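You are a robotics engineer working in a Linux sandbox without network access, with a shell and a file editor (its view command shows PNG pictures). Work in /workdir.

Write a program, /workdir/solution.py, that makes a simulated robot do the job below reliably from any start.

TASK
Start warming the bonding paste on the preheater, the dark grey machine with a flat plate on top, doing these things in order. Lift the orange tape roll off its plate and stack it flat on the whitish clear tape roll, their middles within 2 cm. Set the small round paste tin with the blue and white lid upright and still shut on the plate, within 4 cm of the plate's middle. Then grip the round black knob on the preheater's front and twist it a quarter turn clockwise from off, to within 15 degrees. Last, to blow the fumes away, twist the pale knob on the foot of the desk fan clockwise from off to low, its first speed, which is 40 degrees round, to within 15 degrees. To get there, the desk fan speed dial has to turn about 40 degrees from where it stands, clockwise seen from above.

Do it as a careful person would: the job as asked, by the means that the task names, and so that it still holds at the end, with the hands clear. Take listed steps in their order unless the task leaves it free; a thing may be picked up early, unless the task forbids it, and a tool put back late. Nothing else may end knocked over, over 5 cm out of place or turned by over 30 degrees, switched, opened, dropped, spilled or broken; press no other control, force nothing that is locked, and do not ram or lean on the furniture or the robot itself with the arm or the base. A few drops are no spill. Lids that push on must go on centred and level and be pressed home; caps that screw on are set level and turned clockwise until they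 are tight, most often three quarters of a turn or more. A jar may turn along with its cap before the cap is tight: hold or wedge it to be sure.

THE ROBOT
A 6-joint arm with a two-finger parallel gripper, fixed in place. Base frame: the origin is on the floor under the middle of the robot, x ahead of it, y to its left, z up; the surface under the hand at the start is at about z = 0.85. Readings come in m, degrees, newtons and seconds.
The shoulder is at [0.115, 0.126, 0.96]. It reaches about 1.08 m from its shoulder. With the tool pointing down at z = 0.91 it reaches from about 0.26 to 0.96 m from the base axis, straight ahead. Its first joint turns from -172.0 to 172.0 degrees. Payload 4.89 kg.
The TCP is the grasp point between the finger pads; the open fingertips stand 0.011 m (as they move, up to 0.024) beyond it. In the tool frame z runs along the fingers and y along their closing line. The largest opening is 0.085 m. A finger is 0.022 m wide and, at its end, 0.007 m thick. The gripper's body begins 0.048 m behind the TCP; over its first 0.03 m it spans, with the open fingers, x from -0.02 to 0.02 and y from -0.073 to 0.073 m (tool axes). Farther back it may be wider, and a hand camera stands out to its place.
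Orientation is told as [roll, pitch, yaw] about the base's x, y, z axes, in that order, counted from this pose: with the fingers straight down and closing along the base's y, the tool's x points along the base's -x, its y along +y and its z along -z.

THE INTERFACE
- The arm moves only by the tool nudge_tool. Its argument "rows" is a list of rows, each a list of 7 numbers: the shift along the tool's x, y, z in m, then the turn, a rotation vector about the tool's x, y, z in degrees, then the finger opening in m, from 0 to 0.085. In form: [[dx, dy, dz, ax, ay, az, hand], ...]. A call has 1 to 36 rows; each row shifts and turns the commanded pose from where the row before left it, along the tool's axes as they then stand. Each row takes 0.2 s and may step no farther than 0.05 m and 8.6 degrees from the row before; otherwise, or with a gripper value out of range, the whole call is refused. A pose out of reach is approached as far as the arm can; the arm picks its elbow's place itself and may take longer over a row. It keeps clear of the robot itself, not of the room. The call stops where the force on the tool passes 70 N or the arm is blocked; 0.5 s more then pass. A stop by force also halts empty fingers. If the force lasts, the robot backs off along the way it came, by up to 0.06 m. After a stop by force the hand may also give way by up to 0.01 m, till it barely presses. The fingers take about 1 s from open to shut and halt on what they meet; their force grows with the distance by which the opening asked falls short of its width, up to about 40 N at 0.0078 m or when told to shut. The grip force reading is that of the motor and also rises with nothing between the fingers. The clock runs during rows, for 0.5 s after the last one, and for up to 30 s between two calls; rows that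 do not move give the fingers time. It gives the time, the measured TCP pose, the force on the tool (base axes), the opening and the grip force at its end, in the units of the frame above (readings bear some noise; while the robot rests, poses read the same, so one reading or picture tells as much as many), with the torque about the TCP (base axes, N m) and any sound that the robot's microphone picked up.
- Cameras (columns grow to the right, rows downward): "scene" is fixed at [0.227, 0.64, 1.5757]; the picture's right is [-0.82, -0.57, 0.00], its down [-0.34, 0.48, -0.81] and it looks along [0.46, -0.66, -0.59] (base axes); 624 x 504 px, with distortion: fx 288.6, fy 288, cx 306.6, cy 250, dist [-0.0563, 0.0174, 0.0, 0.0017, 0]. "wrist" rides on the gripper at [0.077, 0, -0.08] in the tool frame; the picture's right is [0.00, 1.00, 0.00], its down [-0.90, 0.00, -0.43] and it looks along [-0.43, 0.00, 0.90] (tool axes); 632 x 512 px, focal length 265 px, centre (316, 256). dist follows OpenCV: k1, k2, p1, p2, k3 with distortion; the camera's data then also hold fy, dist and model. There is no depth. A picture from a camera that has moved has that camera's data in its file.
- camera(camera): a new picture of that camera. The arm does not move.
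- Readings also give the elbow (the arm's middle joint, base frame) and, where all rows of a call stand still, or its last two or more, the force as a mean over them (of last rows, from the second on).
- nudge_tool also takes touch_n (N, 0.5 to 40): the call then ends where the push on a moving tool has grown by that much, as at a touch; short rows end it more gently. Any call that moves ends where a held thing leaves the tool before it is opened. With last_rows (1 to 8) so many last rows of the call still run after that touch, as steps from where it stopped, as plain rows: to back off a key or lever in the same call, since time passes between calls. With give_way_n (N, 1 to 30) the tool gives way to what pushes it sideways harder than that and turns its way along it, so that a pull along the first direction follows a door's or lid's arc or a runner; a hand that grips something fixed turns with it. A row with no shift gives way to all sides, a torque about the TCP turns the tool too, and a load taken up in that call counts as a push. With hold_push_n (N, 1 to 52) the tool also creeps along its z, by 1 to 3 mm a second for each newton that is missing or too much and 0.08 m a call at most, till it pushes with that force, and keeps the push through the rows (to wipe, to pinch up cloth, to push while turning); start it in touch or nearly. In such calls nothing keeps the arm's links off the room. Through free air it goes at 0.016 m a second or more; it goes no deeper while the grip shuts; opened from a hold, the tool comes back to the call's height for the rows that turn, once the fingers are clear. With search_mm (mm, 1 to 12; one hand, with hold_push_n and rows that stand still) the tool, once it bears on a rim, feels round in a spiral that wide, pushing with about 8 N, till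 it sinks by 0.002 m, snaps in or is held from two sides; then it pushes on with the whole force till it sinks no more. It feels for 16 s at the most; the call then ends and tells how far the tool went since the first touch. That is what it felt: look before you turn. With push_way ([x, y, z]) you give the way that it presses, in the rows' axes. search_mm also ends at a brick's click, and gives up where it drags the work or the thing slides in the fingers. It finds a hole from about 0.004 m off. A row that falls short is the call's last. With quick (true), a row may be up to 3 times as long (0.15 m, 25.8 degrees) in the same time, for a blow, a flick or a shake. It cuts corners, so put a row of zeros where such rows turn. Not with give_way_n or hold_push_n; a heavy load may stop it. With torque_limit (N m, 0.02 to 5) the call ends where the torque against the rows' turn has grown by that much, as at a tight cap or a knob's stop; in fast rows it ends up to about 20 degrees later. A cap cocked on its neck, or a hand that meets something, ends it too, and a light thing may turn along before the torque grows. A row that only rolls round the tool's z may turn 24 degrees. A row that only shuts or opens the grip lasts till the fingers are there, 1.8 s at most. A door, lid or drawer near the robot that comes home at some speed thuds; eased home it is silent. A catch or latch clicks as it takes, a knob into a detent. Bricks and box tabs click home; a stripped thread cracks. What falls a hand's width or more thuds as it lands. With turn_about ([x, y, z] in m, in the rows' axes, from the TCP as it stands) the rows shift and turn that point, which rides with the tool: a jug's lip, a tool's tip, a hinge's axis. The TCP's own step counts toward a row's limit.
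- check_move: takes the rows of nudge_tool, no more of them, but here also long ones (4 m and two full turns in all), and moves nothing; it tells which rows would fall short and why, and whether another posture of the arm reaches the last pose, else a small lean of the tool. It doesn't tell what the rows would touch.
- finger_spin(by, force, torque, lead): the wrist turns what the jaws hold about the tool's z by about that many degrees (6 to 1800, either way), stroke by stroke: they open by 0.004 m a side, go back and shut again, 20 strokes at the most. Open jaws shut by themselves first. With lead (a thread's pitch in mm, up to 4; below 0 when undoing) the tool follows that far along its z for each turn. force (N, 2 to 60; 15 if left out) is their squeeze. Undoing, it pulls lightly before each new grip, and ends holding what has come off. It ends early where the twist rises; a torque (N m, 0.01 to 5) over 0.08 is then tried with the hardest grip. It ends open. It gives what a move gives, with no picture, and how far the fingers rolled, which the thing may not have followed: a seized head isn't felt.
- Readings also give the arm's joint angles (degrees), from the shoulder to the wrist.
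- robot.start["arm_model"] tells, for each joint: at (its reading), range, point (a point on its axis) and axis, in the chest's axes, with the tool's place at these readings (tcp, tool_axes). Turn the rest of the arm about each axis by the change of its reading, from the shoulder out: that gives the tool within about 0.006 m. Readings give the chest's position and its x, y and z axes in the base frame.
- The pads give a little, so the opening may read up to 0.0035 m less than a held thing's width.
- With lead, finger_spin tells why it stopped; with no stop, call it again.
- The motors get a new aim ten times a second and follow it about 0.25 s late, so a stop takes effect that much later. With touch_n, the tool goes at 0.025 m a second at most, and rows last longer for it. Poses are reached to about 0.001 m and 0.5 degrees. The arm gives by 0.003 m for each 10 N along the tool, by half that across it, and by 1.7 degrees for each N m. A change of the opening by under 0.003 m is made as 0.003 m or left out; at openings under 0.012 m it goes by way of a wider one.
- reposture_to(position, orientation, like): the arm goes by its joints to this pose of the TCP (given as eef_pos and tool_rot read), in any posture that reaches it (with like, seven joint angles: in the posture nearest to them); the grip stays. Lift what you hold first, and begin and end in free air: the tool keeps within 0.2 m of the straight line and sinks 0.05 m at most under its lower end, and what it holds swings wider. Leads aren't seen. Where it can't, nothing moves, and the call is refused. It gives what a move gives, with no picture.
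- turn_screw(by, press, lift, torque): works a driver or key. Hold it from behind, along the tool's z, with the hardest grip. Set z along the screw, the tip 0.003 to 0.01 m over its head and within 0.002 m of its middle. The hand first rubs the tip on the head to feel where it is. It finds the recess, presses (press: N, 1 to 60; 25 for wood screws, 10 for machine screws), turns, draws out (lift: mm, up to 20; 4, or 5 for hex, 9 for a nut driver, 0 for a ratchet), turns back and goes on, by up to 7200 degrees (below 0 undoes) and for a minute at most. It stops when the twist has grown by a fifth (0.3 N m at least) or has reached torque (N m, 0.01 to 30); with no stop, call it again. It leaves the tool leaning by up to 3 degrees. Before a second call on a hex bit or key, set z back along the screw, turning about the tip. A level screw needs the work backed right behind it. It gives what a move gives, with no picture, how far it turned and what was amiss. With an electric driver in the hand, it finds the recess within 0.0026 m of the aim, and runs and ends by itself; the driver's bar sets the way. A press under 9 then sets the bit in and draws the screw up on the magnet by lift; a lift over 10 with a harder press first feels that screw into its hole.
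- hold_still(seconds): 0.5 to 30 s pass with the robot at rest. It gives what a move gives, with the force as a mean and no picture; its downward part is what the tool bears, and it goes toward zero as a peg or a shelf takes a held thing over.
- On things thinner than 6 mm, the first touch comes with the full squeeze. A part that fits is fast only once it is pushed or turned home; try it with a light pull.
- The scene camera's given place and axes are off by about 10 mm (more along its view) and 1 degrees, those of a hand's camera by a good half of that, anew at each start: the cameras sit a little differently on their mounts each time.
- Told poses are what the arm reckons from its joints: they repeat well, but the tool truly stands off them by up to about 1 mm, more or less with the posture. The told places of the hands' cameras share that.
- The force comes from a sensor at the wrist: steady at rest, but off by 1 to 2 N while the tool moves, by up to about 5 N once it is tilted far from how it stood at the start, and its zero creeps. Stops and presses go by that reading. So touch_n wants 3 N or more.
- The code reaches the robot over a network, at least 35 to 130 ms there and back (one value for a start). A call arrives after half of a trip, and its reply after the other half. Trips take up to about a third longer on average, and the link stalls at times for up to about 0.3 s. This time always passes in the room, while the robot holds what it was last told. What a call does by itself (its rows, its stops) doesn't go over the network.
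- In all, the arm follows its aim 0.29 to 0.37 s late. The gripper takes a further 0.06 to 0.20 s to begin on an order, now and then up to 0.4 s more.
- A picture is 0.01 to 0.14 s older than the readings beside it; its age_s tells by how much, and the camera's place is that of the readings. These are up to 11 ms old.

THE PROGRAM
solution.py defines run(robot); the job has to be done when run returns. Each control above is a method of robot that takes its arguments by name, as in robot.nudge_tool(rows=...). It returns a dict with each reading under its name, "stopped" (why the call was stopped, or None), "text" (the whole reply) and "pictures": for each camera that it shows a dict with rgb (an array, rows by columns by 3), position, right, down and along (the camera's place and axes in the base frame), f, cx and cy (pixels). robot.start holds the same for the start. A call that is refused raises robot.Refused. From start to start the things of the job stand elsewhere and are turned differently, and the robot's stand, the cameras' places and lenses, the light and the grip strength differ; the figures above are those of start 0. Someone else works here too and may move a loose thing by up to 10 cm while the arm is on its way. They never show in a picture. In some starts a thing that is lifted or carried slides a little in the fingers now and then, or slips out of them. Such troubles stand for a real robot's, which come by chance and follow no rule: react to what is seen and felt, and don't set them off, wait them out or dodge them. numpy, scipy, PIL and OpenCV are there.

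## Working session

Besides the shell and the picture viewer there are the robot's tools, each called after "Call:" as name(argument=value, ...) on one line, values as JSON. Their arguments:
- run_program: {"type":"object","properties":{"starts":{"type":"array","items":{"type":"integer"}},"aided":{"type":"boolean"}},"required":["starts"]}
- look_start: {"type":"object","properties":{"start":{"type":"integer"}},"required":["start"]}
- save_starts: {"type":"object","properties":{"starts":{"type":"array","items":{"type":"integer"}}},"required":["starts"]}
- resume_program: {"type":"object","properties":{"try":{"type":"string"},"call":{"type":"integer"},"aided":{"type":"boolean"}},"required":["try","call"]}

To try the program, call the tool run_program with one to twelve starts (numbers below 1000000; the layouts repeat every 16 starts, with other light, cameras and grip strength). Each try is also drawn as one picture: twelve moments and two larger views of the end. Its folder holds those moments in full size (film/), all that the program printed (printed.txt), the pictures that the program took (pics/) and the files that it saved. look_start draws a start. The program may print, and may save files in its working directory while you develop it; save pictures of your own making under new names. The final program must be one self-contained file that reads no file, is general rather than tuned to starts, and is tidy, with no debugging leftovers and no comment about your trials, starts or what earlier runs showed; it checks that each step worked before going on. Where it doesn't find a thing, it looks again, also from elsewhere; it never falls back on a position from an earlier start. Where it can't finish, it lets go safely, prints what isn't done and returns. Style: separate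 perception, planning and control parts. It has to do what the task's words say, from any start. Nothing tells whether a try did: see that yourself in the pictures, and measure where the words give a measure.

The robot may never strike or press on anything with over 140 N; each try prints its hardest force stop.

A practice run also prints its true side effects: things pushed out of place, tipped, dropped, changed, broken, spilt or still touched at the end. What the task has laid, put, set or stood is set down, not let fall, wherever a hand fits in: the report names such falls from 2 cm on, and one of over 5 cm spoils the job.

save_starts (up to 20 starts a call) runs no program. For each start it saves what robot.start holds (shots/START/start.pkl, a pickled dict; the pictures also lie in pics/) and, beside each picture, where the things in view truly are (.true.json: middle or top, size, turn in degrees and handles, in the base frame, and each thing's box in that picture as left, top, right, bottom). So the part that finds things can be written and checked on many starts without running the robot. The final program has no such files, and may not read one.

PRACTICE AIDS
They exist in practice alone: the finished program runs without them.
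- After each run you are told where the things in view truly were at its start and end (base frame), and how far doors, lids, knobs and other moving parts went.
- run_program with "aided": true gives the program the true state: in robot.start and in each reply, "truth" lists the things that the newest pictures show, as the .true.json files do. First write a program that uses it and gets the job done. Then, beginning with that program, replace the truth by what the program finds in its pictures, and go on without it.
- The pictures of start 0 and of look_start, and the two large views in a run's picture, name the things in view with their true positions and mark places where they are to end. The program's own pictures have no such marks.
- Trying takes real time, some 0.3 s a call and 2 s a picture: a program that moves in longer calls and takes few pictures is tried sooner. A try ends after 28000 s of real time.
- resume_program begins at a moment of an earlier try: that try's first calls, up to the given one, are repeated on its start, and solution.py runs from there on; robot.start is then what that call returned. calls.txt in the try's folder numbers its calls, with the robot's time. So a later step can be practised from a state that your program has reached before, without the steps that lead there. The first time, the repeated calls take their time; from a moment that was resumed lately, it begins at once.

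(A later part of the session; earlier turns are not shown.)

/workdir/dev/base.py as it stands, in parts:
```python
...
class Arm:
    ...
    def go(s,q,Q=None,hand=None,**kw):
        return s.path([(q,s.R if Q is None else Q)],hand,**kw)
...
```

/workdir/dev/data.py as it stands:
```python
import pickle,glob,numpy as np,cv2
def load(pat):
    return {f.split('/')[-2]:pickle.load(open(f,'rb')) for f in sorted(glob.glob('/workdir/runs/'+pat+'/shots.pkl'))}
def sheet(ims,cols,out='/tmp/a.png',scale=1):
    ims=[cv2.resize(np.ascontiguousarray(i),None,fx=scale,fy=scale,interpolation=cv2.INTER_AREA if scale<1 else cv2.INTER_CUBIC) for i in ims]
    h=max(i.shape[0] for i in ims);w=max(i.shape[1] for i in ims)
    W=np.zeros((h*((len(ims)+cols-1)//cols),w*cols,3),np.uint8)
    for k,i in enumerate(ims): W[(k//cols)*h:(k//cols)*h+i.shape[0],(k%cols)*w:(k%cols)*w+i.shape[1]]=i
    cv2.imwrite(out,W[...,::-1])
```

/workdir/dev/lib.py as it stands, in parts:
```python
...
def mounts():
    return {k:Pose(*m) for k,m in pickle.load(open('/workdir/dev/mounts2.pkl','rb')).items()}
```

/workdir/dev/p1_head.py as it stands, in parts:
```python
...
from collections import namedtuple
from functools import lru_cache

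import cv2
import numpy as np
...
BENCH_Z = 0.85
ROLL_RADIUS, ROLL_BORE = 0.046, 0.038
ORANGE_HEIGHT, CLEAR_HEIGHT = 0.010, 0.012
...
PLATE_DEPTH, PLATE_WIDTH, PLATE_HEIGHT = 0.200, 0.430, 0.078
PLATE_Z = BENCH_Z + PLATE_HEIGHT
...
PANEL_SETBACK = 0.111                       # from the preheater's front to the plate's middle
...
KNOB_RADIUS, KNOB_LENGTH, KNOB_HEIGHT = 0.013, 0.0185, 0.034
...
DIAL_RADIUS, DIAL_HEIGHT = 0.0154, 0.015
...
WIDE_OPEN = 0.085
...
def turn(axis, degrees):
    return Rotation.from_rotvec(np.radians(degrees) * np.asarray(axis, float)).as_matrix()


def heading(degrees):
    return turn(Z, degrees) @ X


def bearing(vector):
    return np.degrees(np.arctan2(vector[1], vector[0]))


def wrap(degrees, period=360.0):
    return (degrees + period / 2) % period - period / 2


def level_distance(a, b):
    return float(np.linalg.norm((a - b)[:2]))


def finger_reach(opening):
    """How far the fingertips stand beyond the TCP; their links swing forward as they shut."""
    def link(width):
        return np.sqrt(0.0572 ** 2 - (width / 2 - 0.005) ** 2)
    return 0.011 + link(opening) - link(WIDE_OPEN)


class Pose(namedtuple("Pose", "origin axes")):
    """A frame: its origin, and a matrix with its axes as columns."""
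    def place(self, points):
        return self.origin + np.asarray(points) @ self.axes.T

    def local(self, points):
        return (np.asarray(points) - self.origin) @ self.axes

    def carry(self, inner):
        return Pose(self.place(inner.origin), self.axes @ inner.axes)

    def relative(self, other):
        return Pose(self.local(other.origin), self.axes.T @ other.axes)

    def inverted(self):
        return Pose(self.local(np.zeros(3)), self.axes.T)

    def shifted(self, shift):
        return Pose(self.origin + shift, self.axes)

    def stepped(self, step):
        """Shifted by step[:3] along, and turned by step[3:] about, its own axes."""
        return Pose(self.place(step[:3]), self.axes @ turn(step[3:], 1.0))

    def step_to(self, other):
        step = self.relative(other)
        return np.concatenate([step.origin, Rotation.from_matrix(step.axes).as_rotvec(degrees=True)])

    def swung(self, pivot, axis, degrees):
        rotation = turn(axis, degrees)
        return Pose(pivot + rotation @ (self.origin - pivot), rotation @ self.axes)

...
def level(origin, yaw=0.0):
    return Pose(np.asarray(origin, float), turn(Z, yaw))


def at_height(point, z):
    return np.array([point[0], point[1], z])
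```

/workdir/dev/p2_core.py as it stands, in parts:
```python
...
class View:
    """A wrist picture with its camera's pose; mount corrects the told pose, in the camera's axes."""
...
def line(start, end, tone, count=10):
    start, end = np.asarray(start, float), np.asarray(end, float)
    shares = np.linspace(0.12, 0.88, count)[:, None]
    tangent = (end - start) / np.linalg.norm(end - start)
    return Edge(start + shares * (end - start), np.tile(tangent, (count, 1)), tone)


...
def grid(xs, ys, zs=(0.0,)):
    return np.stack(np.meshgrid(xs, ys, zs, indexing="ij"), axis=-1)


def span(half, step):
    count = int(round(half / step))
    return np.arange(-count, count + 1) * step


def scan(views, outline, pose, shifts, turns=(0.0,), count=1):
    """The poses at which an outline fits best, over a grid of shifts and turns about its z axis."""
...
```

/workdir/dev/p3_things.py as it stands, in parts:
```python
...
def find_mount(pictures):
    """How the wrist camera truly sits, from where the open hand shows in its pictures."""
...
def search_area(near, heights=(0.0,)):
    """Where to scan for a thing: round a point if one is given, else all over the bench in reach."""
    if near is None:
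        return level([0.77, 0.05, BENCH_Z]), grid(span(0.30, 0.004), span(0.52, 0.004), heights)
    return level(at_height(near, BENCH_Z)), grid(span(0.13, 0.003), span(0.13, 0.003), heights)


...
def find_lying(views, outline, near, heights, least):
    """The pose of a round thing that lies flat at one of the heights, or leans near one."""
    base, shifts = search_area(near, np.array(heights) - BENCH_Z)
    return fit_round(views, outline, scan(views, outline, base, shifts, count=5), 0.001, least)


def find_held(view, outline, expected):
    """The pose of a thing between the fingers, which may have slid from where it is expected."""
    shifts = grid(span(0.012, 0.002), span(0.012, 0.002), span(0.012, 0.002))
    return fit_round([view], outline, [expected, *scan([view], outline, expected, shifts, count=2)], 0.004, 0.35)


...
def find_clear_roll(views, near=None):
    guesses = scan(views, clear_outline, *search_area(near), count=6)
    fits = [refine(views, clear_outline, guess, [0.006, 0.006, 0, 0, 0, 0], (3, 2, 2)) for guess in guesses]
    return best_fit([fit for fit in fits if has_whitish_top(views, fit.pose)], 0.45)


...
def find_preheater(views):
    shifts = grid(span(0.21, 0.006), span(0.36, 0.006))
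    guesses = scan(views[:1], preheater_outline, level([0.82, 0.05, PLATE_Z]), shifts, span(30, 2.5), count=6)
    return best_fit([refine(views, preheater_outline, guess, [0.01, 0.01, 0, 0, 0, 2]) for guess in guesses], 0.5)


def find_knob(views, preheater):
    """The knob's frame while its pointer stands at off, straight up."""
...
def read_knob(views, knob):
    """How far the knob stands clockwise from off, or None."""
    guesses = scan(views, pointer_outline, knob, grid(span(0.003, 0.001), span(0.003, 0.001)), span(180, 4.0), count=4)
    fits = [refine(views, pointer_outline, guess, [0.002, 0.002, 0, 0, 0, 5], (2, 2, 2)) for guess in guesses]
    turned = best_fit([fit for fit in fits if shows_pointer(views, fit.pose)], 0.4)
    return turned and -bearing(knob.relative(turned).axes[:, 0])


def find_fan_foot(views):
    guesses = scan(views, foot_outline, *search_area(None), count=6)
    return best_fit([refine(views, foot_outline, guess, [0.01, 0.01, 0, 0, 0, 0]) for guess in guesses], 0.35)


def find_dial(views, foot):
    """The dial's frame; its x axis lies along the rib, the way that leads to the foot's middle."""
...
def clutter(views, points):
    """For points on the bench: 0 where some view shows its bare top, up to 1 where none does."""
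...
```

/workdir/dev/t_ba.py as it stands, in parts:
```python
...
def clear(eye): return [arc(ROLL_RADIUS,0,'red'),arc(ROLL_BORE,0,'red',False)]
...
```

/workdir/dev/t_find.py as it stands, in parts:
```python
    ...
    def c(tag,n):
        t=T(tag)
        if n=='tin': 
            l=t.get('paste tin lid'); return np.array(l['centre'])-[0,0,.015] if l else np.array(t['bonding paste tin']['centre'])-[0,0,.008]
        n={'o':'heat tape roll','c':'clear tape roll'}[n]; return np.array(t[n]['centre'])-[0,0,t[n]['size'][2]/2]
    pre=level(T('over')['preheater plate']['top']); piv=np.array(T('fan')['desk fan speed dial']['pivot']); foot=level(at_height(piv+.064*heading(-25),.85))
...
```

```bash
cd /workdir/dev && cat > p4_plan.py <<'E'
# ----------------------------------------------------------------------------------------------
# Planning
# ----------------------------------------------------------------------------------------------

MARGIN = 0.015                  # kept between the hand and the preheater or the fan
CRUISE_Z = BENCH_Z + 0.10       # the hand travels above this, over all that lies on the bench
CARRY_Z = PLATE_Z + 0.015       # the underside of a carried thing
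HOVER = 0.035                   # a last look is taken from this far above a grip or a set-down
SWINGS = span(90, 15.0)         # azimuths of the hand that are considered

# A round thing to carry: the pads close on `width`, `offsets` from its middle along their closing line.
Loose = namedtuple("Loose", "name find outline height width offsets opening")
ORANGE_ROLL = Loose("orange tape roll", find_orange_roll, orange_outline, ORANGE_HEIGHT, ROLL_RADIUS - ROLL_BORE,
                    np.array([1, -1]) * (ROLL_RADIUS + ROLL_BORE) / 2, 0.030)
TIN = Loose("paste tin", find_tin, tin_outline, TIN_HEIGHT, 2 * LID_RADIUS, [0.0], 0.078)

# The hand closes at grip, which it reaches from standoff, and swings about the axis through pivot.
Twist = namedtuple("Twist", "standoff grip pivot axis degrees width opening")


def aimed(elevation, azimuth):
    """Tool axes with the fingers pointing `elevation` below level and closing sideways."""
    return turn(Z, azimuth) @ turn(Y, elevation - 90) @ TOOL_DOWN


def survey_poses():
    """Endless rounds of poses that overlook the bench."""
    return cycle([Pose(np.array([x, y, z]), aimed(elevation, azimuth)) for x, y, z, elevation, azimuth in [
        (0.56, -0.08, 1.22, 70, 0), (0.56, 0.28, 1.22, 70, 0), (0.56, 0.10, 1.22, 70, 0),
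        (0.62, 0.05, 1.26, 85, 0), (0.52, 0.30, 1.16, 65, -20), (0.52, -0.12, 1.16, 65, 15)]])


def sweep(path, stride, swing):
    """Poses along a path, without its first, no more than stride and swing apart."""
    poses = []
    for start, end in zip(path, path[1:]):
        shift, rotation = np.split(start.step_to(end), 2)
        count = int(np.ceil(max(np.linalg.norm(shift) / stride, np.linalg.norm(rotation) / swing) - 1e-6))
        poses += [start.stepped(np.concatenate([shift, rotation]) * (k + 1) / count) for k in range(count)]
    return poses


@lru_cache(None)
def hand_points(opening):
    """Points all over the fingers, their links, the hand's base, the wrist and the camera."""
    half = opening / 2
    boxes = [((0, 0, 0), (FINGER_WIDTH / 2, half + FINGER_THICKNESS, finger_reach(opening))),
             ((0, 0, -0.055), (0.02, half + 0.031, 0.025)), ((0, 0, -0.115), (0.036, 0.036, 0.035)),
             ((0, 0, -0.2), (0.045, 0.045, 0.05)), (CAMERA_PLACE, (0.018, 0.018, 0.018))]
    cube = grid(*[np.linspace(-1, 1, 4)] * 3).reshape(-1, 3)
    return np.vstack([np.add(middle, cube * size) for middle, size in boxes])


def finger_prints(pose, opening):
    """Points on the bench under the two open fingers."""
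    sides = np.outer([1, -1], opening / 2 + np.array([0.001, 0.007, 0.014])).ravel()
    points = pose.place(grid(span(0.012, 0.012), sides, [finger_reach(opening)]).reshape(-1, 3))
    return points * [1, 1, 0] + BENCH_Z * Z


class Fixtures(namedtuple("Fixtures", "preheater foot dial")):
    """Where the preheater, the fan's foot and its dial stand; the dial's rib is as at off."""

    def clearance(self, poses, opening):
        """The least distance of the hand from the preheater and from the fan's cage."""
        points = np.vstack([pose.place(hand_points(opening)) for pose in poses])
        box = np.abs(self.preheater.local(points) + PLATE_HEIGHT * Z) - [PANEL_SETBACK, PLATE_WIDTH / 2, PLATE_HEIGHT]
        along, across, up = (self.dial.local(points) - CAGE_PLACE).T
        cage = np.column_stack([np.abs(along) - CAGE_DEPTH / 2, np.hypot(across, up) - CAGE_RADIUS])
        return min((np.linalg.norm(np.maximum(out, 0), axis=1) + np.minimum(out.max(axis=1), 0)).min()
                   for out in (box, cage))

    def floor(self, point):
        """The height of the plate or the bench under a point."""
        over_plate = np.all(np.abs(self.preheater.local(point)[:2]) < [PLATE_DEPTH / 2, PLATE_WIDTH / 2])
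        return PLATE_Z if over_plate else BENCH_Z


def cruising(pose):
    """The pose, raised as far as need be for the whole hand to be above CRUISE_Z."""
    return pose.shifted(max(0.0, CRUISE_Z - pose.place(hand_points(WIDE_OPEN))[:, 2].min()) * Z)


def plan_route(fixtures, start, goal, opening):
    """Up, across and down; by way of a retreat toward the robot if something is in between."""
    first, last = cruising(start), cruising(goal)
    if fixtures is None:
        return [first, last, goal]
    wanted = min(MARGIN, fixtures.clearance([first, last], opening)) - 0.003
    for retreat in (0.0, 0.06, 0.12):
        across = [first, first.shifted(retreat * (Z / 2 - X)), last.shifted(retreat * (Z / 2 - X)), last]
        if fixtures.clearance([first, *sweep(across, 0.02, 5.0)], opening) >= wanted:
            break
    return [*across, goal]


def plan_viewpoint(fixtures, target, distance, pitch, azimuth):
    """A pose with the camera aimed at the target, from farther off if the hand needs the room."""
    axes, sight = aimed(pitch + CAMERA_PITCH, azimuth), aimed(pitch, azimuth)[:, 2]
    for extra in (0.0, 0.02, 0.04, 0.07, 0.1, 0.15, 0.2):
        pose = Pose(target - (distance + extra) * sight - axes @ CAMERA_PLACE, axes)
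        if fixtures.clearance([pose], WIDE_OPEN) > MARGIN:
            break
    return pose


def grip_of(thing, elevation, offset):
    """The tool's pose in a thing's frame, with the shut fingertips 2 mm above its underside."""
    axes = aimed(elevation, 0)
    tips = offset * Y + (0.002 + FINGER_WIDTH / 2 * np.cos(np.radians(elevation))) * Z
    return Pose(tips - finger_reach(thing.width) * axes[:, 2], axes)


def rank_stands(fixtures, views, thing, place, grip):
    """The ways to turn a thing's frame at its place, with a cost for the hand in that grip; best first."""
    frames = [place.stepped([0, 0, 0, 0, 0, azimuth - bearing(place.axes[:, 0])]) for azimuth in SWINGS]
    tools = [frame.carry(grip) for frame in frames]
    room = np.array([fixtures.clearance([tool.shifted(1.5 * MARGIN * Z)], thing.opening) for tool in tools])
    costs = np.abs(SWINGS) / 90 + 10 * np.maximum(0, 1 - room / MARGIN)
    if fixtures.floor(place.origin) == BENCH_Z:
        costs += 8 * clutter(views, np.array([finger_prints(tool, thing.opening) for tool in tools])).mean(axis=1)
    return [(costs[k], frames[k]) for k in np.argsort(costs)]


def plan_transfers(fixtures, thing, source, source_views, target, target_views):
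    """Ways to move a thing, best first: the grip, and the thing's frame at the source and the target."""
    plans = []
    for elevation in (90, 78, 70):
        for offset in thing.offsets:
            grip = grip_of(thing, elevation, offset)
            set_cost, set_frame = rank_stands(fixtures, target_views, thing, target, grip)[0]
            for cost, frame in rank_stands(fixtures, source_views, thing, source, grip):
                sunk = (source.origin - frame.place(offset * Y))[2] / ROLL_RADIUS   # prefer a leaning roll's high side
                plans.append((cost + set_cost + (90 - elevation) / 24 + 10 * sunk, grip, frame, set_frame))
    return [plan[1:] for plan in sorted(plans, key=lambda plan: plan[0])]


def carried(frame):
    """A thing's frame, raised to the height at which it is carried."""
    return frame.shifted(max(CARRY_Z - frame.origin[2], 0.015) * Z)


def plan_knob_twist(knob, degrees):
    """Pinch the knob's sides steeply from above, with the fingertips just clear of the panel."""
    inward = -knob.axes[:, 2]
    axes = aimed(70, bearing(inward))
    corner = knob.origin - 0.004 * inward - 0.006 * Z
    grip = Pose(corner - finger_reach(2 * KNOB_RADIUS) * axes[:, 2] + FINGER_WIDTH / 2 * axes[:, 0], axes)
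    grip = grip.swung(knob.origin, inward, -degrees / 2)
    standoff = grip.shifted(-0.035 * grip.axes[:, 2] - 0.02 * inward)
    return Twist(standoff, grip, knob.origin, inward, degrees, 2 * KNOB_RADIUS, 0.045)


def plan_dial_twist(fixtures, dial, degrees):
    """Pinch the dial's round body from under the cage, on the side that leaves the hand most room."""
    def grip_at(azimuth):
        axes = aimed(45, azimuth)
        corner = dial.origin + 0.0035 * Z
        return Pose(corner - finger_reach(2 * DIAL_RADIUS) * axes[:, 2] - FINGER_WIDTH / 2 * axes[:, 0], axes)

    def room(middle):
        return fixtures.clearance([grip_at(middle + share * degrees) for share in (-0.5, 0, 0.5)], 0.05)

    grip = grip_at(max(bearing(fixtures.dial.axes[:, 0]) + span(30, 2.0), key=room) + degrees / 2)
    return Twist(grip.shifted(-0.075 * grip.axes[:, 2]), grip, dial.origin, -Z, degrees, 2 * DIAL_RADIUS, 0.05)


E
cat > p5_ctrl.py <<'E'
# ----------------------------------------------------------------------------------------------
# Control
# ----------------------------------------------------------------------------------------------

MOST_ROWS = 36
TOUCH_FORCE = 4.0
TWIST_TORQUE = 1.0
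SHUT = 0.0


class Mishap(Exception):
    """Something did not go as planned; the step has to look again."""


class Arm:
    """Moves the tool through poses in the base frame and keeps track of where it is told to be."""

    def __init__(self, robot):
        self.robot = robot
        self.reading = robot.start
        self.opening = WIDE_OPEN
        self.aim = self.pose

    @property
    def pose(self):
        rotation = Rotation.from_euler("xyz", self.reading["tool_rot"], degrees=True).as_matrix()
        return Pose(np.asarray(self.reading["eef_pos"], float), rotation @ TOOL_DOWN)

    def rows(self, poses):
        return [[*map(float, before.step_to(after)), self.opening] for before, after in zip([self.aim, *poses], poses)]

    def reaches(self, poses):
        return "every row is in reach" in self.robot.check_move(rows=self.rows(poses))["text"]

    def follow(self, path, stride, swing, **guards):
        """Go along a path; returns why the robot stopped on the way, or None."""
        poses = sweep([self.aim, *path], stride, swing)
        for first in range(0, len(poses), MOST_ROWS):
            part = poses[first:first + MOST_ROWS]
            self.reading = self.robot.nudge_tool(rows=self.rows(part), **guards)
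            strayed = np.linalg.norm(self.pose.origin - part[-1].origin) > 0.005
            self.aim = self.pose if strayed or self.reading["stopped"] else part[-1]
            if self.reading["stopped"]:
                return self.reading["stopped"]
        return None

    def move(self, *path, stride=0.04):
        stopped = self.follow(path, stride, 7.0)
        if stopped:
            raise Mishap(stopped)

    def feel(self, goal):
        """Creep toward the goal until the hand touches something; returns how far short it stopped."""
        stopped = self.follow([goal], 0.003, 1.0, touch_n=TOUCH_FORCE)
        return float(np.linalg.norm(self.pose.origin - goal.origin)) if stopped else 0.0

    def swing(self, pivot, axis, degrees):
        """Turn about a fixed axis, unless what is held resists."""
        path = [self.aim.swung(pivot, axis, degrees * share) for share in np.linspace(0, 1, 2 + int(abs(degrees) / 4))]
        self.follow(path, 0.02, 5.0, torque_limit=TWIST_TORQUE)

    def set_fingers(self, opening):
        self.opening = opening
        self.reading = self.robot.nudge_tool(rows=self.rows([self.aim]))

    def holds(self, width):
        return self.opening == SHUT and abs(self.reading["opening"] - width) < 0.006

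    def picture(self):
        """A wrist picture, once the arm has come to rest."""
        self.set_fingers(self.opening)
        self.aim = self.pose
        return self.robot.camera(camera="wrist")["pictures"]["wrist"]


E
cat > p6_job.py <<'E'
# ----------------------------------------------------------------------------------------------
# The job
# ----------------------------------------------------------------------------------------------

ROUNDS = 7
KNOB_TURN, KNOB_SLACK = 90.0, 6.0
DIAL_TURN, DIAL_SLACK = 46.0, 4.0     # the fan runs from 40 degrees on, so stay on that side of it
STACK_SLACK, TIN_SLACK = 0.010, 0.025


class Job:
    """Each step looks first. It returns True if its work is done, and otherwise has a go at it."""

    def __init__(self, robot):
        self.arm = Arm(robot)
        self.lookouts = survey_poses()
        self.slant = 0.0            # shifts the viewpoints after a mishap
        self.mount = self.fixtures = self.knob = None
        self.overview = []
        self.last_seen = {}
        self.taken_from = None      # the tool's pose where the thing in the hand was gripped
        self.way_out = None         # the pose to back off to from a knob

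    # Getting about and looking

    def travel(self, goal, opening=WIDE_OPEN):
        first, *rest = plan_route(self.fixtures, self.arm.aim, goal, opening)
        self.arm.move(first)
        self.arm.opening = opening
        self.arm.move(*rest)

    def look(self):
        return View(self.arm.picture(), self.mount)

    def look_at(self, target, distance, pitch, *azimuths):
        views = []
        for azimuth in azimuths:
            self.travel(plan_viewpoint(self.fixtures, target, distance, pitch, azimuth + self.slant))
            views.append(self.look())
        return views

    def look_round(self, find):
        """Sightings of a thing: where it was last seen, then in the overview, then in new pictures."""
        yield self.last_seen.get(find) or find(self.overview)
        for _ in range(6):
            self.travel(next(self.lookouts))
            yield find([self.look()])

    def locate(self, find, name):
        """Find a loose thing and measure it from two sides; returns its pose and those views."""
        for pose in self.look_round(find):
            for _ in range(3):
                if pose is None:
                    break
                target = pose.origin
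                views = self.look_at(target, 0.2, 52, -22, 22)
                pose = find(views, target)
                if pose and level_distance(pose.origin, target) < 0.04:
                    self.last_seen[find] = pose
                    return pose, views
        raise Mishap(f"the {name} is not to be seen")

    # Handling things

    def transfer(self, thing, source, source_views, target, find_target=None):
        """Move a thing from the source to the target; find_target follows a target that may be moved."""
        plans = plan_transfers(self.fixtures, thing, source, source_views, target, self.overview)
        for grip, source, target in plans:
            ends = [frame.carry(grip) for end in (source, target) for frame in (end, carried(end))]
            if self.arm.reaches([end.shifted(0.015 * heading(bearing(end.origin))) for end in ends]):
                self.set_down(thing, self.pick_up(thing, source, grip), target, find_target)
                return
        raise Mishap(f"the {thing.name} is out of reach")

    def pick_up(self, thing, frame, grip):
        """Grip a thing and lift it; returns its pose in the tool frame."""
        hover = (thing.height + HOVER) * frame.axes[:, 2]
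        self.travel(frame.carry(grip).shifted(hover), thing.opening)
        seen = thing.find([self.look()], frame.origin)
        if seen and level_distance(seen.origin, frame.origin) > 0.005:
            self.last_seen[thing.find] = seen
            raise Mishap(f"the {thing.name} has been moved")
        if self.arm.feel(frame.carry(grip)) > 0.004:
            raise Mishap(f"the fingers met something above the {thing.name}")
        self.arm.set_fingers(SHUT)
        self.check_hold(thing)
        self.taken_from = self.arm.aim
        self.arm.move(carried(frame).carry(grip), stride=0.02)
        return self.follow_hold(thing, grip.inverted(), self.look())

    def check_hold(self, thing):
        if not self.arm.holds(thing.width):
            raise Mishap(f"the {thing.name} is not in the fingers")

    def follow_hold(self, thing, held, view):
        """The thing's pose in the tool frame, as the view shows it now."""
        self.check_hold(thing)
        seen = find_held(view, thing.outline, self.arm.pose.carry(held))
        return self.arm.pose.relative(seen) if seen else held

    def set_down(self, thing, held, target, find_target):
        for height in (CARRY_Z - target.origin[2], HOVER):
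            above = target.shifted(min(height, CARRY_Z - target.origin[2]) * Z)
            self.arm.move(above.carry(held.inverted()), stride=0.025)
            view = self.look()
            held = self.follow_hold(thing, held, view)
            if find_target:
                target = Pose(find_target(view), target.axes)
        self.arm.move(Pose(at_height(target.origin, above.origin[2]), target.axes).carry(held.inverted()), stride=0.02)
        overshoot = 0.006
        short = self.arm.feel(target.shifted(-overshoot * Z).carry(held.inverted()))
        self.check_hold(thing)
        if not 0 < short < overshoot + 0.008:
            raise Mishap(f"the {thing.name} did not come to rest where it should")
        self.let_go(thing.opening)

    def let_go(self, opening):
        self.arm.set_fingers(opening)
        self.taken_from = None
        self.arm.move(cruising(self.arm.aim.shifted(HOVER * Z)), stride=0.02)

    def twist(self, plan):
        self.travel(plan.standoff, plan.opening)
        self.way_out = plan.standoff
        if self.arm.feel(plan.grip) > 0.003:
            raise Mishap("the fingers met something short of the knob")
        self.arm.set_fingers(SHUT)
        if not self.arm.holds(plan.width):
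            raise Mishap("the knob is not in the fingers")
        self.arm.swing(plan.pivot, plan.axis, plan.degrees)
        self.way_out = self.arm.aim.carry(plan.grip.relative(plan.standoff))
        self.back_off(plan.opening)

    def back_off(self, opening):
        self.arm.set_fingers(opening)
        self.arm.move(self.way_out, stride=0.015)
        self.way_out = None

    def free_hand(self):
        """After a mishap: leave the knob, or put a thing that is still held back where it was."""
        width = self.arm.reading["opening"]
        loosened = min(width + 0.02, WIDE_OPEN) if self.arm.opening == SHUT else self.arm.opening
        if self.way_out:
            self.back_off(loosened)
        elif self.taken_from and width > 0.004:
            lifted = max(self.arm.aim.origin[2], self.taken_from.origin[2], CARRY_Z + HOVER)
            self.arm.move(*(Pose(at_height(pose.origin, lifted), pose.axes) for pose in (self.arm.aim, self.taken_from)),
                          stride=0.025)
            self.arm.feel(self.taken_from.shifted(-0.004 * Z))
            self.let_go(loosened)
        else:
            self.let_go(loosened)

    # The steps

    def survey(self):
        if self.fixtures:
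            return True
        pictures = []
        for _ in range(3):
            self.travel(next(self.lookouts))
            pictures.append(self.arm.picture())
        self.mount = self.mount or find_mount(pictures)
        self.overview = [View(picture, self.mount) for picture in reversed(pictures)]
        preheater, foot = find_preheater(self.overview), find_fan_foot(self.overview)
        dial = foot and find_dial(self.overview, foot)
        if not (self.mount and preheater and dial):
            raise Mishap("the hand, the preheater and the fan do not all show clearly")
        self.fixtures = Fixtures(preheater, foot, dial)
        return True

    def clear_roll_top(self, *views):
        """The middle of the clear roll's top; it is where it was last seen if something hides it."""
        known = self.last_seen[find_clear_roll]
        self.last_seen[find_clear_roll] = find_clear_roll(views, known.origin) or known
        return self.last_seen[find_clear_roll].origin + CLEAR_HEIGHT * Z

    def stack_rolls(self):
        if find_clear_roll not in self.last_seen:
            self.locate(find_clear_roll, "clear tape roll")
        roll, views = self.locate(find_orange_roll, ORANGE_ROLL.name)
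        top = self.clear_roll_top(*views)
        if level_distance(roll.origin, top) < STACK_SLACK and abs(roll.origin[2] - top[2]) < 0.004 and roll.tilt < 4:
            return True
        self.last_seen[find_orange_roll] = level(top)
        self.transfer(ORANGE_ROLL, roll, views, level(top), self.clear_roll_top)
        return False
E
```

```text
(no output)
```

```bash
cd /workdir/dev && python3 - <<'E'
s=open('p1_head.py').read()
s=s.replace("from functools import lru_cache\n","from functools import lru_cache\nfrom itertools import cycle\n")
open('p1_head.py','w').write(s)
s=open('p3_things.py').read()
s=s.replace("scan(views, outline, base, shifts, count=5), 0.001, least)","scan(views, outline, base, shifts, count=5), 0, least)")
open('p3_things.py','w').write(s)
s=open('p4_plan.py').read()
s=s.replace('''CARRY_Z = PLATE_Z + 0.015       # the underside of a carried thing
''','')
a=s.index('def plan_transfers'); b=s.index('def plan_knob_twist')
s=s[:a]+'''def plan_transfers(fixtures, thing, source, source_views, target, target_views):
    """The ways to move a thing from one place to another, best first."""
    short_hop = level_distance(source.origin, target.origin) < 0.12
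    carry_z = max(source.origin[2] + LIFT, target.origin[2] + LIFT, BENCH_Z + 0.045 if short_hop else PLATE_Z + LIFT)
    plans = []
    for elevation in (90, 78, 70):
        for offset in thing.offsets:
            grip = grip_of(thing, elevation, offset)
            target_cost, target_frame = rank_stands(fixtures, target_views, thing, target, grip)[0]
            for cost, frame in rank_stands(fixtures, source_views, thing, source, grip):
                sunk = (source.origin - frame.place(offset * Y))[2] / ROLL_RADIUS   # a leaning roll's low side
                plans.append((cost + target_cost + (90 - elevation) / 24 + 10 * sunk,
                              Transfer(thing, grip, frame, target_frame, carry_z)))
    return [plan for _, plan in sorted(plans, key=lambda pair: pair[0])]


def key_poses(plan):
    """The poses that the arm has to reach for a transfer, moved outward for a margin."""
    frames = [plan.source.shifted((plan.thing.height + HOVER) * Z), plan.source, plan.source.lifted_to(plan.carry_z),
              plan.target.lifted_to(plan.carry_z), plan.target]
    return [frame.shifted(MARGIN * heading(bearing(frame.origin))).carry(plan.grip) for frame in frames]


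'''+s[b:]
s=s.replace('''HOVER = 0.035 ''','''LIFT = 0.015                    # a carried thing passes this far above the plate
HOVER = 0.035 ''')
s=s.replace('''# The hand closes at grip,''','''# grip is the tool's pose in the thing's frame; that frame goes from source to target by way of carry_z.
Transfer = namedtuple("Transfer", "thing grip source target carry_z")

# The hand closes at grip,''')
open('p4_plan.py','w').write(s)
s=open('p1_head.py').read()
s=s.replace('''    def stepped(self''','''    def lifted_to(self, z):
        return self.shifted((z - self.origin[2]) * Z)

    def stepped(self''')
s=s[:s.index('def at_height')]
open('p1_head.py','w').write(s)
s=open('p3_things.py').read()
s=s.replace("level(at_height(near, BENCH_Z))","level(near).lifted_to(BENCH_Z)")
open('p3_things.py','w').write(s)
s=open('lib.py').read()
s+='''def at_height(p,z): return np.array([p[0],p[1],z])
'''
open('lib.py','w').write(s)
E
cat > p6_job.py <<'E'
# ----------------------------------------------------------------------------------------------
# The job
# ----------------------------------------------------------------------------------------------

SLANTS = (0, 0, 10, -10, 5, -5, 15, -15)    # each round of a step looks from this much farther round
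STACK_SLACK, TIN_SLACK = 0.010, 0.025
KNOB_TURN, KNOB_SLACK = 90.0, 6.0
DIAL_TURN, DIAL_SLACK = 46.0, 4.0           # the first speed sets in at 40 degrees, so go a little past


class Job:
    """Each step looks first. It returns True if its work is done, and otherwise has a go at it."""

    def __init__(self, robot):
        self.arm = Arm(robot)
        self.lookouts = survey_poses()
        self.slant = 0
        self.mount = self.fixtures = self.knob = self.dial_off = None
        self.overview = []
        self.last_seen = {}     # poses of the loose things, by the function that finds them
        self.load = None        # the transfer under way, while its thing is in the fingers
        self.way_out = None     # the pose to back off to, while the fingers are at a knob

    # Getting about and looking

    def travel(self, goal, opening=WIDE_OPEN):
        first, *rest = plan_route(self.fixtures, self.arm.aim, goal, opening)
        self.arm.move(first)
        self.arm.opening = opening
        self.arm.move(*rest)

    def look(self):
        return View(self.arm.picture(), self.mount)

    def look_at(self, target, distance, pitch, *azimuths):
        views = []
        for azimuth in azimuths:
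            self.travel(plan_viewpoint(self.fixtures, target, distance, pitch, azimuth + self.slant))
            views.append(self.look())
        return views

    def sightings(self, find):
        """Where a thing may be: where it was last seen, then where new pictures of the bench show it."""
        yield self.last_seen.get(find) or find(self.overview)
        for _ in range(3):
            self.travel(next(self.lookouts))
            yield find([self.look()])

    def locate(self, find, name):
        """Find a loose thing and measure it from two sides; returns its pose and those views."""
        for pose in self.sightings(find):
            for _ in range(3):
                if pose is None:
                    break
                target = pose.origin
                views = self.look_at(target, 0.22, 52, -22, 22)
                pose = find(views, target)
                if pose and level_distance(pose.origin, target) < 0.04:
                    self.last_seen[find] = pose
                    return pose, views
        raise Mishap(f"the {name} is not to be seen")

    def clear_roll_top(self, *views):
        """The middle of the clear roll's top. While it is hidden, it is where it was last seen."""
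        known = self.last_seen[find_clear_roll]
        self.last_seen[find_clear_roll] = find_clear_roll(views, known.origin) or known
        return self.last_seen[find_clear_roll].origin + CLEAR_HEIGHT * Z

    # Handling things

    def transfer(self, thing, source, views, target, follow_target=None):
        """Move a thing to the target; follow_target tells from a view where that is by now."""
        plans = plan_transfers(self.fixtures, thing, source, views, level(target), self.overview)
        plan = next((plan for plan in plans if self.arm.reaches(key_poses(plan))), None)
        if plan is None:
            raise Mishap(f"the {thing.name} is out of reach")
        self.pick_up(plan)
        self.set_down(plan, self.line_up(plan, follow_target))

    def pick_up(self, plan):
        thing, source = plan.thing, plan.source
        self.travel(source.stepped([0, 0, thing.height + HOVER, 0, 0, 0]).carry(plan.grip), thing.opening)
        seen = thing.find([self.look()], source.origin)
        if seen and level_distance(seen.origin, source.origin) > 0.006:
            self.last_seen[thing.find] = seen
            raise Mishap(f"the {thing.name} has been moved")
        short = self.arm.feel(source.carry(plan.grip))
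        if short > 0.004:
            raise Mishap(f"the fingers met something on their way to the {thing.name}")
        if short:
            self.arm.move(self.arm.aim.shifted(0.002 * Z))
        self.arm.set_fingers(SHUT)
        self.check_hold(thing.width, thing.name)
        self.load = plan
        self.arm.move(source.lifted_to(plan.carry_z).carry(plan.grip), stride=0.02)

    def line_up(self, plan, follow_target):
        """Bring the load over its target, looking on the way down; returns the tool's pose to set it down."""
        thing, target, height = plan.thing, plan.target, plan.carry_z
        lowest = min(height, target.origin[2] + HOVER)
        for _ in range(6):
            self.check_hold(thing.width, thing.name)
            self.arm.move(target.lifted_to(height).carry(plan.grip), stride=0.025)
            view = self.look()
            spot = follow_target(view) if follow_target else target.origin
            if level_distance(spot, target.origin) > 0.015:
                target, height = rank_stands(self.fixtures, self.overview, thing, level(spot), plan.grip)[0][1], plan.carry_z
            elif height > lowest:
                target, height = Pose(spot, target.axes), lowest
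            else:
                expected = self.arm.pose.carry(plan.grip.inverted())
                slid = ((find_held(view, thing.outline, expected) or expected).origin - expected.origin) * [1, 1, 0]
                return Pose(spot - slid, target.axes).carry(plan.grip)
        raise Mishap(f"the place for the {thing.name} does not stay put")

    def set_down(self, plan, pose):
        thing, overshoot = plan.thing, 0.008
        self.arm.move(pose.lifted_to(self.arm.aim.origin[2]), stride=0.02)
        short = self.arm.feel(pose.shifted(-overshoot * Z))
        self.check_hold(thing.width, thing.name)
        if not 0 < short < overshoot + thing.height:
            raise Mishap(f"the {thing.name} did not come to rest where it should")
        self.let_go(thing.opening)

    def check_hold(self, width, name):
        if not self.arm.holds(width):
            raise Mishap(f"the {name} is not in the fingers")

    def twist(self, plan, name):
        self.travel(plan.standoff, plan.opening)
        self.way_out = plan.standoff
        if self.arm.feel(plan.grip) > 0.002:
            raise Mishap(f"the fingers met something on their way to the {name}")
        self.arm.set_fingers(SHUT)
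        self.check_hold(plan.width, name)
        self.arm.swing(plan.pivot, plan.axis, plan.degrees)
        self.way_out = self.arm.aim.carry(plan.grip.relative(plan.standoff))
        self.let_go(plan.opening)

    def let_go(self, opening):
        """Open the fingers and draw the hand clear."""
        self.arm.set_fingers(opening)
        if self.load:
            middle = self.arm.pose.carry(self.load.grip.inverted()).origin
            self.last_seen[self.load.thing.find] = level(middle).lifted_to(self.fixtures.floor(middle))
        self.arm.follow([self.way_out or cruising(self.arm.aim.shifted(HOVER * Z))], 0.02, 5.0)
        self.load = self.way_out = None

    def free_hand(self):
        """After a mishap: put what is still held back where it came from, and let go."""
        width = self.arm.reading["opening"]
        if self.load and width > 0.004:
            home = self.load.source.carry(self.load.grip)
            height = home.origin[2] + self.load.carry_z - self.load.source.origin[2]
            self.arm.follow([self.arm.aim.lifted_to(height), home.lifted_to(height)], 0.025, 7.0)
            self.arm.feel(self.arm.aim.lifted_to(home.origin[2] - 0.004))
        self.let_go(min(width + 0.02, WIDE_OPEN) if self.arm.opening == SHUT else self.arm.opening)

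    # The steps

    def survey(self):
        pictures = []
        for _ in range(3):
            self.travel(next(self.lookouts))
            pictures.append(self.arm.picture())
        self.mount = self.mount or find_mount(pictures)
        self.overview = [View(picture, self.mount) for picture in reversed(pictures)]
        preheater, foot = find_preheater(self.overview), find_fan_foot(self.overview)
        dial = foot and find_dial(self.overview, foot)
        if not (self.mount and preheater and dial):
            raise Mishap("the hand, the preheater and the fan do not all show clearly")
        self.fixtures = Fixtures(preheater, foot, dial)
        return True

    def stack_rolls(self):
        roll, views = self.locate(find_orange_roll, ORANGE_ROLL.name)
        below = self.last_seen.get(find_clear_roll)
        if below and level_distance(roll.origin, below.origin) < 2 * ROLL_RADIUS and 0.003 < roll.origin[2] - BENCH_Z < 0.03:
            top = self.clear_roll_top(*views)
        else:
            top = self.locate(find_clear_roll, "clear tape roll")[0].origin + CLEAR_HEIGHT * Z
        if rests_at(roll, top, STACK_SLACK):
            return True
        self.transfer(ORANGE_ROLL, roll, views, top, self.clear_roll_top)
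        return False

    def place_tin(self):
        tin, views = self.locate(find_tin, TIN.name)
        if rests_at(tin, self.fixtures.preheater.origin, TIN_SLACK):
            return True
        self.transfer(TIN, tin, views, self.fixtures.preheater.origin)
        return False

    def turn_on_heat(self):
        preheater = self.fixtures.preheater
        ahead = bearing(preheater.axes[:, 0])
        panel = preheater.place([-PANEL_SETBACK, 0, KNOB_HEIGHT - PLATE_HEIGHT])
        rough = self.knob or find_knob(self.look_at(panel, 0.22, 33, ahead), preheater)
        views = rough and self.look_at(rough.origin, 0.17, 30, ahead - 20, ahead + 20)
        self.knob = self.knob or (views and find_knob(views, preheater))
        turned = self.knob and read_knob(views, self.knob)
        if turned is None:
            raise Mishap("the preheater's knob does not show clearly")
        if abs(turned - KNOB_TURN) < KNOB_SLACK:
            return True
        self.twist(plan_knob_twist(self.knob, KNOB_TURN - turned), "preheater's knob")
        return False

    def turn_on_fan(self):
        target = self.fixtures.dial.origin + DIAL_HEIGHT * Z
        dial = find_dial(self.look_at(target, 0.24, 35, bearing(target) - 18, bearing(target) + 22), self.fixtures.foot)
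        if dial is None:
            raise Mishap("the fan's dial does not show clearly")
        self.dial_off = self.dial_off or dial
        missing = wrap(DIAL_TURN + bearing(self.dial_off.relative(dial).axes[:, 0]), 180)
        if abs(missing) < DIAL_SLACK:
            return True
        self.twist(plan_dial_twist(self.fixtures, dial, missing), "fan's dial")
        return False

    def complete(self, step):
        """Repeat a step until it finds its work done; returns False if it never does."""
        for self.slant in SLANTS:
            try:
                if step():
                    return True
            except (Mishap, self.arm.robot.Refused) as mishap:
                print(f"Looking again: {mishap}")
                self.free_hand()
        return False

    def withdraw(self):
        rest = Pose(np.array([0.56, 0.05, 1.2]), aimed(75, 0))
        self.arm.follow(plan_route(self.fixtures, self.arm.aim, rest, self.arm.opening), 0.04, 7.0)


def rests_at(pose, spot, slack):
    return level_distance(pose.origin, spot) < slack and abs(pose.origin[2] - spot[2]) < 0.005 and pose.tilt < 5


def run(robot):
    job = Job(robot)
    steps = [(job.survey, "find the preheater and the fan"),
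             (job.stack_rolls, "stack the orange roll on the clear one"),
             (job.place_tin, "set the tin on the plate"),
             (job.turn_on_heat, "turn the preheater's knob"),
             (job.turn_on_fan, "turn the fan to low"),
             (job.place_tin, "see that the tin is still on the plate"),
             (job.stack_rolls, "see that the rolls are still stacked")]
    while steps and job.complete(steps[0][0]):
        steps.pop(0)
    job.withdraw()
    print("Not done: " + "; ".join(words for _, words in steps) if steps else "The job is done.")
E
cat > v.py <<'E'
from lib import *
import time
D=load('004_*'); MM=mounts()
ims=[]
for k in('004_start13','004_start7','004_start3','004_start5'):
    V=[View(s['pic'],MM[k]) for s in D[k] if s['tag']=='over']
    rows=[]
    xs=np.arange(.9,.5,-.004); 
    im=np.hstack([clutter(V,grid(xs,np.arange(y,y-.2,-.004)[:50],[.85]))[...,0] for y in (.5,.3,.1,-.1)])
    ims.append(cv2.resize(np.dstack([im*255]*3).astype(np.uint8),None,fx=3,fy=3)); ims.append(D[k][1]['pic']['rgb'][::-1,::-1][200:500])
sheet(ims,2)
E
python3 v.py
```

```text
(no output)
```

View /tmp/a.png

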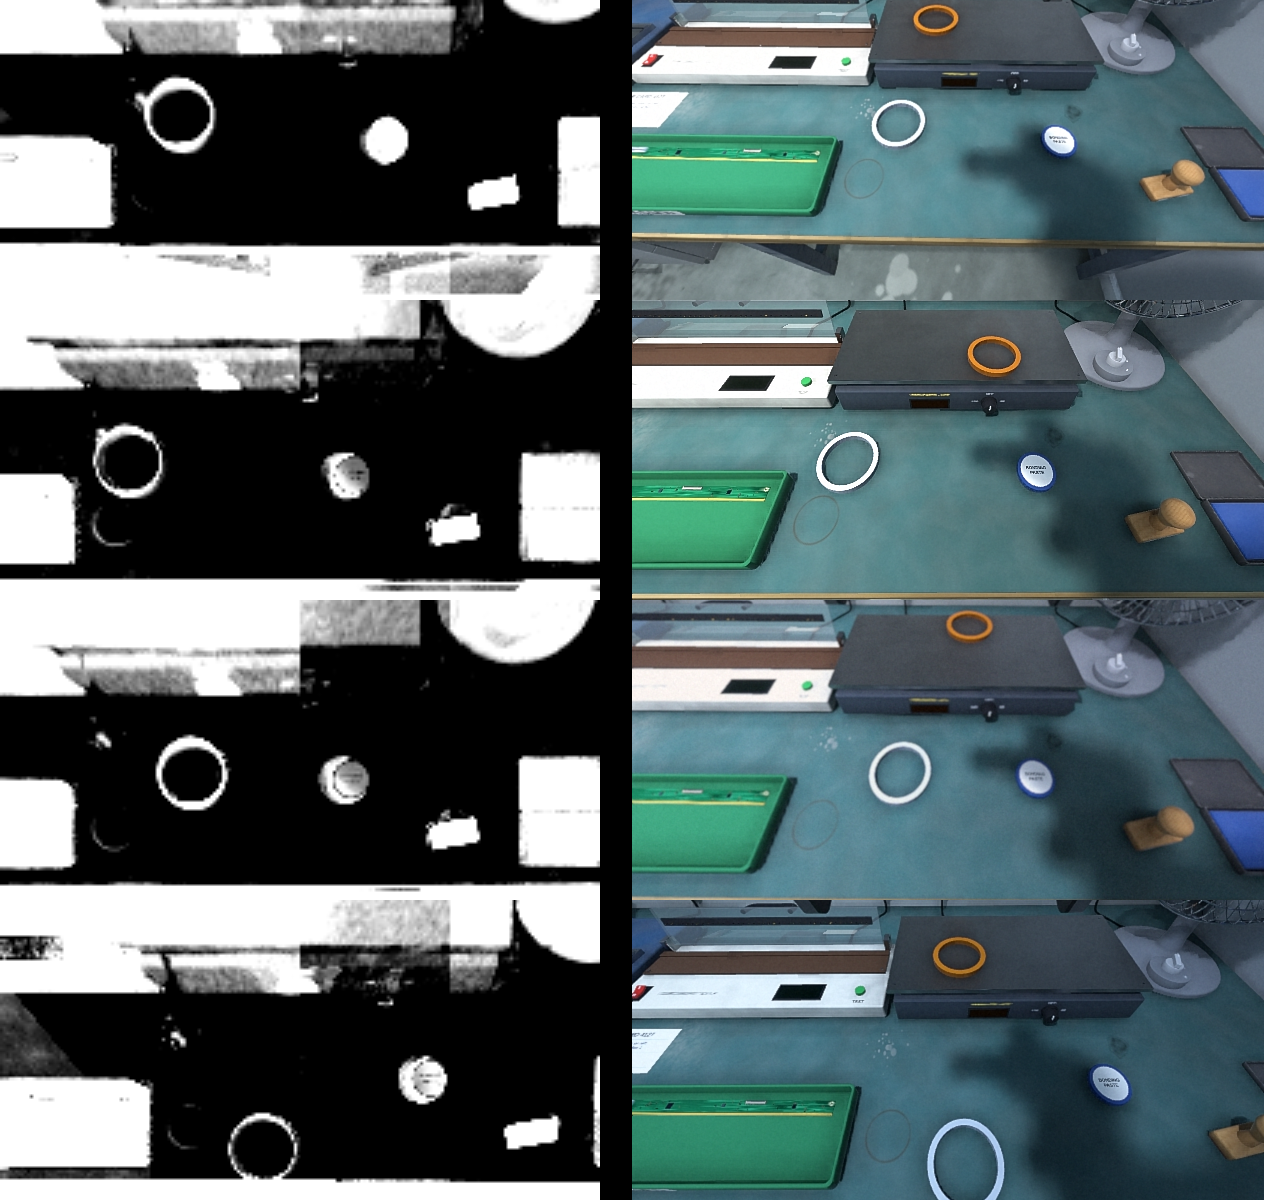

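```bash
cd /workdir/dev && cat > hook.py <<'E'


# ---- dev logging ----
import time as _t
_log=open('log.txt','w')
def _f(v):
    if isinstance(v,Pose): return '[%s t%.1f y%.1f]'%(' '.join('%.4f'%x for x in v.origin),v.tilt,bearing(v.axes[:,0]))
    if isinstance(v,float): return '%.4f'%v
    return str(v)[:160]
def _say(*a): _log.write(' '.join(_f(x) for x in a)+'\n'); _log.flush()
_bf=best_fit
def best_fit(fits,least):
    import sys
    r=_bf(fits,least); fs=sorted(fits,key=lambda f:-f.support)
    o=[f.support for f in fs if np.linalg.norm(f.pose.origin-fs[0].pose.origin)>.012]
    fr=sys._getframe(1); nm=fr.f_code.co_name
    if nm=='fit_round': nm=fr.f_back.f_code.co_name+':'+fr.f_locals['outline'].__name__
    _say('  fit',nm,r,'sup %.2f 2nd %.2f'%(fs[0].support if fs else 0,o[0] if o else 0)); return r
def _wrap(cls,n):
    f=getattr(cls,n)
    def g(self,*a,**k):
        if cls is Job: _say('>',n,*[x for x in a if isinstance(x,(str,float))],*([a[0].source,a[0].target,a[0].grip] if a and isinstance(a[0],Transfer) else []),*([a[0].grip,float(a[0].degrees)] if a and isinstance(a[0],Twist) else []))
        try: r=f(self,*a,**k)
        except Mishap as m: _say('! ',n,m); raise
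        if cls is Arm:
            d=self.reading
            if n=='picture': _say('  pic',self.robot_pics()) 
            elif n=='reaches': _say('  reach',r)
            else: _say('   ',d['clock'],n,d['eef_pos'],d['tool_rot'],'F',d['contact_force'],'T',d['torque'],'o',d['opening'],d['gripper_force'],r if r is not None else '')
        return r
    setattr(cls,n,g)
_n=[0]
def _pics(self): _n[0]+=1; return _n[0]
Arm.robot_pics=_pics
for n in('follow','feel','set_fingers','picture','reaches'): _wrap(Arm,n)
for n in('survey','stack_rolls','place_tin','turn_on_heat','turn_on_fan','pick_up','line_up','set_down','twist','free_hand','let_go'): _wrap(Job,n)
E
cat > build.sh <<'E'
#!/bin/bash
cd /workdir/dev; cat p[0-9]_*.py > ../solution.py; [ "$1" = dev ] && cat hook.py >> ../solution.py; python3 -m py_compile ../solution.py && wc -l ../solution.py
E
chmod +x build.sh; ./build.sh dev
```

```text
1067 ../solution.py
```

Call:
run_program(starts=[100,105])

```text
start 100: the program ran to its end; ended at 205 s after 134 calls; force stops 0; side effects: none; picture: runs/005_start100/film.png
truly, at the start (base frame, m): heat tape roll middle [0.833, 0.163, 0.933], turned -136.0 degrees; clear tape roll middle [0.586, 0.259, 0.856], turned 104.0 degrees; preheater plate top [0.88, 0.155, 0.928], turned -90.0 degrees; preheater dial middle [0.761, 0.1, 0.884], turned to 0.0 degrees (shut 0.0, open 270.0); desk fan speed dial middle [0.861, -0.157, 0.897], turned to 0.0 degrees (shut 0.0, open 120.0)
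truly, at the end (base frame, m): heat tape roll middle [0.586, 0.26, 0.867], turned -134.0 degrees; clear tape roll middle [0.586, 0.259, 0.856], turned 104.0 degrees; bonding paste tin middle [0.881, 0.154, 0.936], turned -90.0 degrees; preheater plate top [0.88, 0.155, 0.928], turned -90.0 degrees; preheater dial middle [0.761, 0.1, 0.884], turned to 90.4 degrees (shut 0.0, open 270.0); desk fan speed dial middle [0.861, -0.157, 0.897], turned to 47.2 degrees (shut 0.0, open 120.0); rubber stamp middle [0.59, -0.1, 0.889], turned -80.0 degrees; desk fan vanes middle [0.887, -0.169, 1.115], turned to 72430.2 degrees (shut 0.0, open 180.0); paste tin lid middle [0.881, 0.154, 0.943], turned -90.0 degrees
truly, parts that move: preheater dial turns from 0 (shut) to 270 (open) degrees: 0 at the start, 0 to 90.4 on the way, 90.4 at the end; desk fan speed dial turns from 0 (shut) to 120 (open) degrees: 0 at the start, 0 to 47.2 on the way, 47.2 at the end; desk fan vanes turns from 0 (shut) to 180 (open) degrees: -0 at the start, -0 to 72430.2 on the way, 72430.2 at the end; test button slides from 0 (shut) to 3 (open) mm: -0 at the start, -0 to -0 on the way, -0 at the end; tester lid turns from 0 (shut) to 100 (open) degrees: 100 at the start, 100 to 100 on the way, 100 at the end
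The job is done.

start 105: the program ran to its end; ended at 199 s after 134 calls; force stops 0; side effects: none; picture: runs/005_start105/film.png
truly, at the start (base frame, m): heat tape roll middle [0.873, 0.182, 0.933], turned -78.0 degrees; clear tape roll middle [0.583, 0.135, 0.856], turned -167.0 degrees; preheater plate top [0.88, 0.055, 0.928], turned -90.0 degrees; preheater dial middle [0.761, 0.0, 0.884], turned to 0.0 degrees (shut 0.0, open 270.0); desk fan speed dial middle [0.861, -0.258, 0.897], turned to 0.0 degrees (shut 0.0, open 120.0); paste tin lid middle [0.657, -0.06, 0.865], turned -90.0 degrees; rubber stamp middle [0.59, -0.2, 0.889], turned -80.0 degrees
truly, at the end (base frame, m): heat tape roll middle [0.583, 0.134, 0.867], turned -79.0 degrees; clear tape roll middle [0.583, 0.135, 0.856], turned -167.0 degrees; bonding paste tin middle [0.882, 0.055, 0.936], turned -90.0 degrees; preheater plate top [0.88, 0.055, 0.928], turned -90.0 degrees; preheater dial middle [0.761, 0.0, 0.884], turned to 89.6 degrees (shut 0.0, open 270.0); desk fan speed dial middle [0.861, -0.258, 0.897], turned to 46.3 degrees (shut 0.0, open 120.0); rubber stamp middle [0.59, -0.2, 0.889], turned -80.0 degrees; paste tin lid middle [0.882, 0.055, 0.943], turned -90.0 degrees; preheater middle [0.877, 0.055, 0.889], turned -90.0 degrees
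truly, parts that move: preheater dial turns from 0 (shut) to 270 (open) degrees: 0 at the start, 0 to 89.6 on the way, 89.6 at the end; desk fan speed dial turns from 0 (shut) to 120 (open) degrees: 0 at the start, 0 to 46.3 on the way, 46.3 at the end; desk fan vanes turns from 0 (shut) to 180 (open) degrees: -0 at the start, -0 to 48364.3 on the way, 48364.3 at the end; test button slides from 0 (shut) to 3 (open) mm: -0 at the start, -0 to -0 on the way, -0 at the end; tester lid turns from 0 (shut) to 100 (open) degrees: 100 at the start, 100 to 100 on the way, 100 at the end
The job is done.
```

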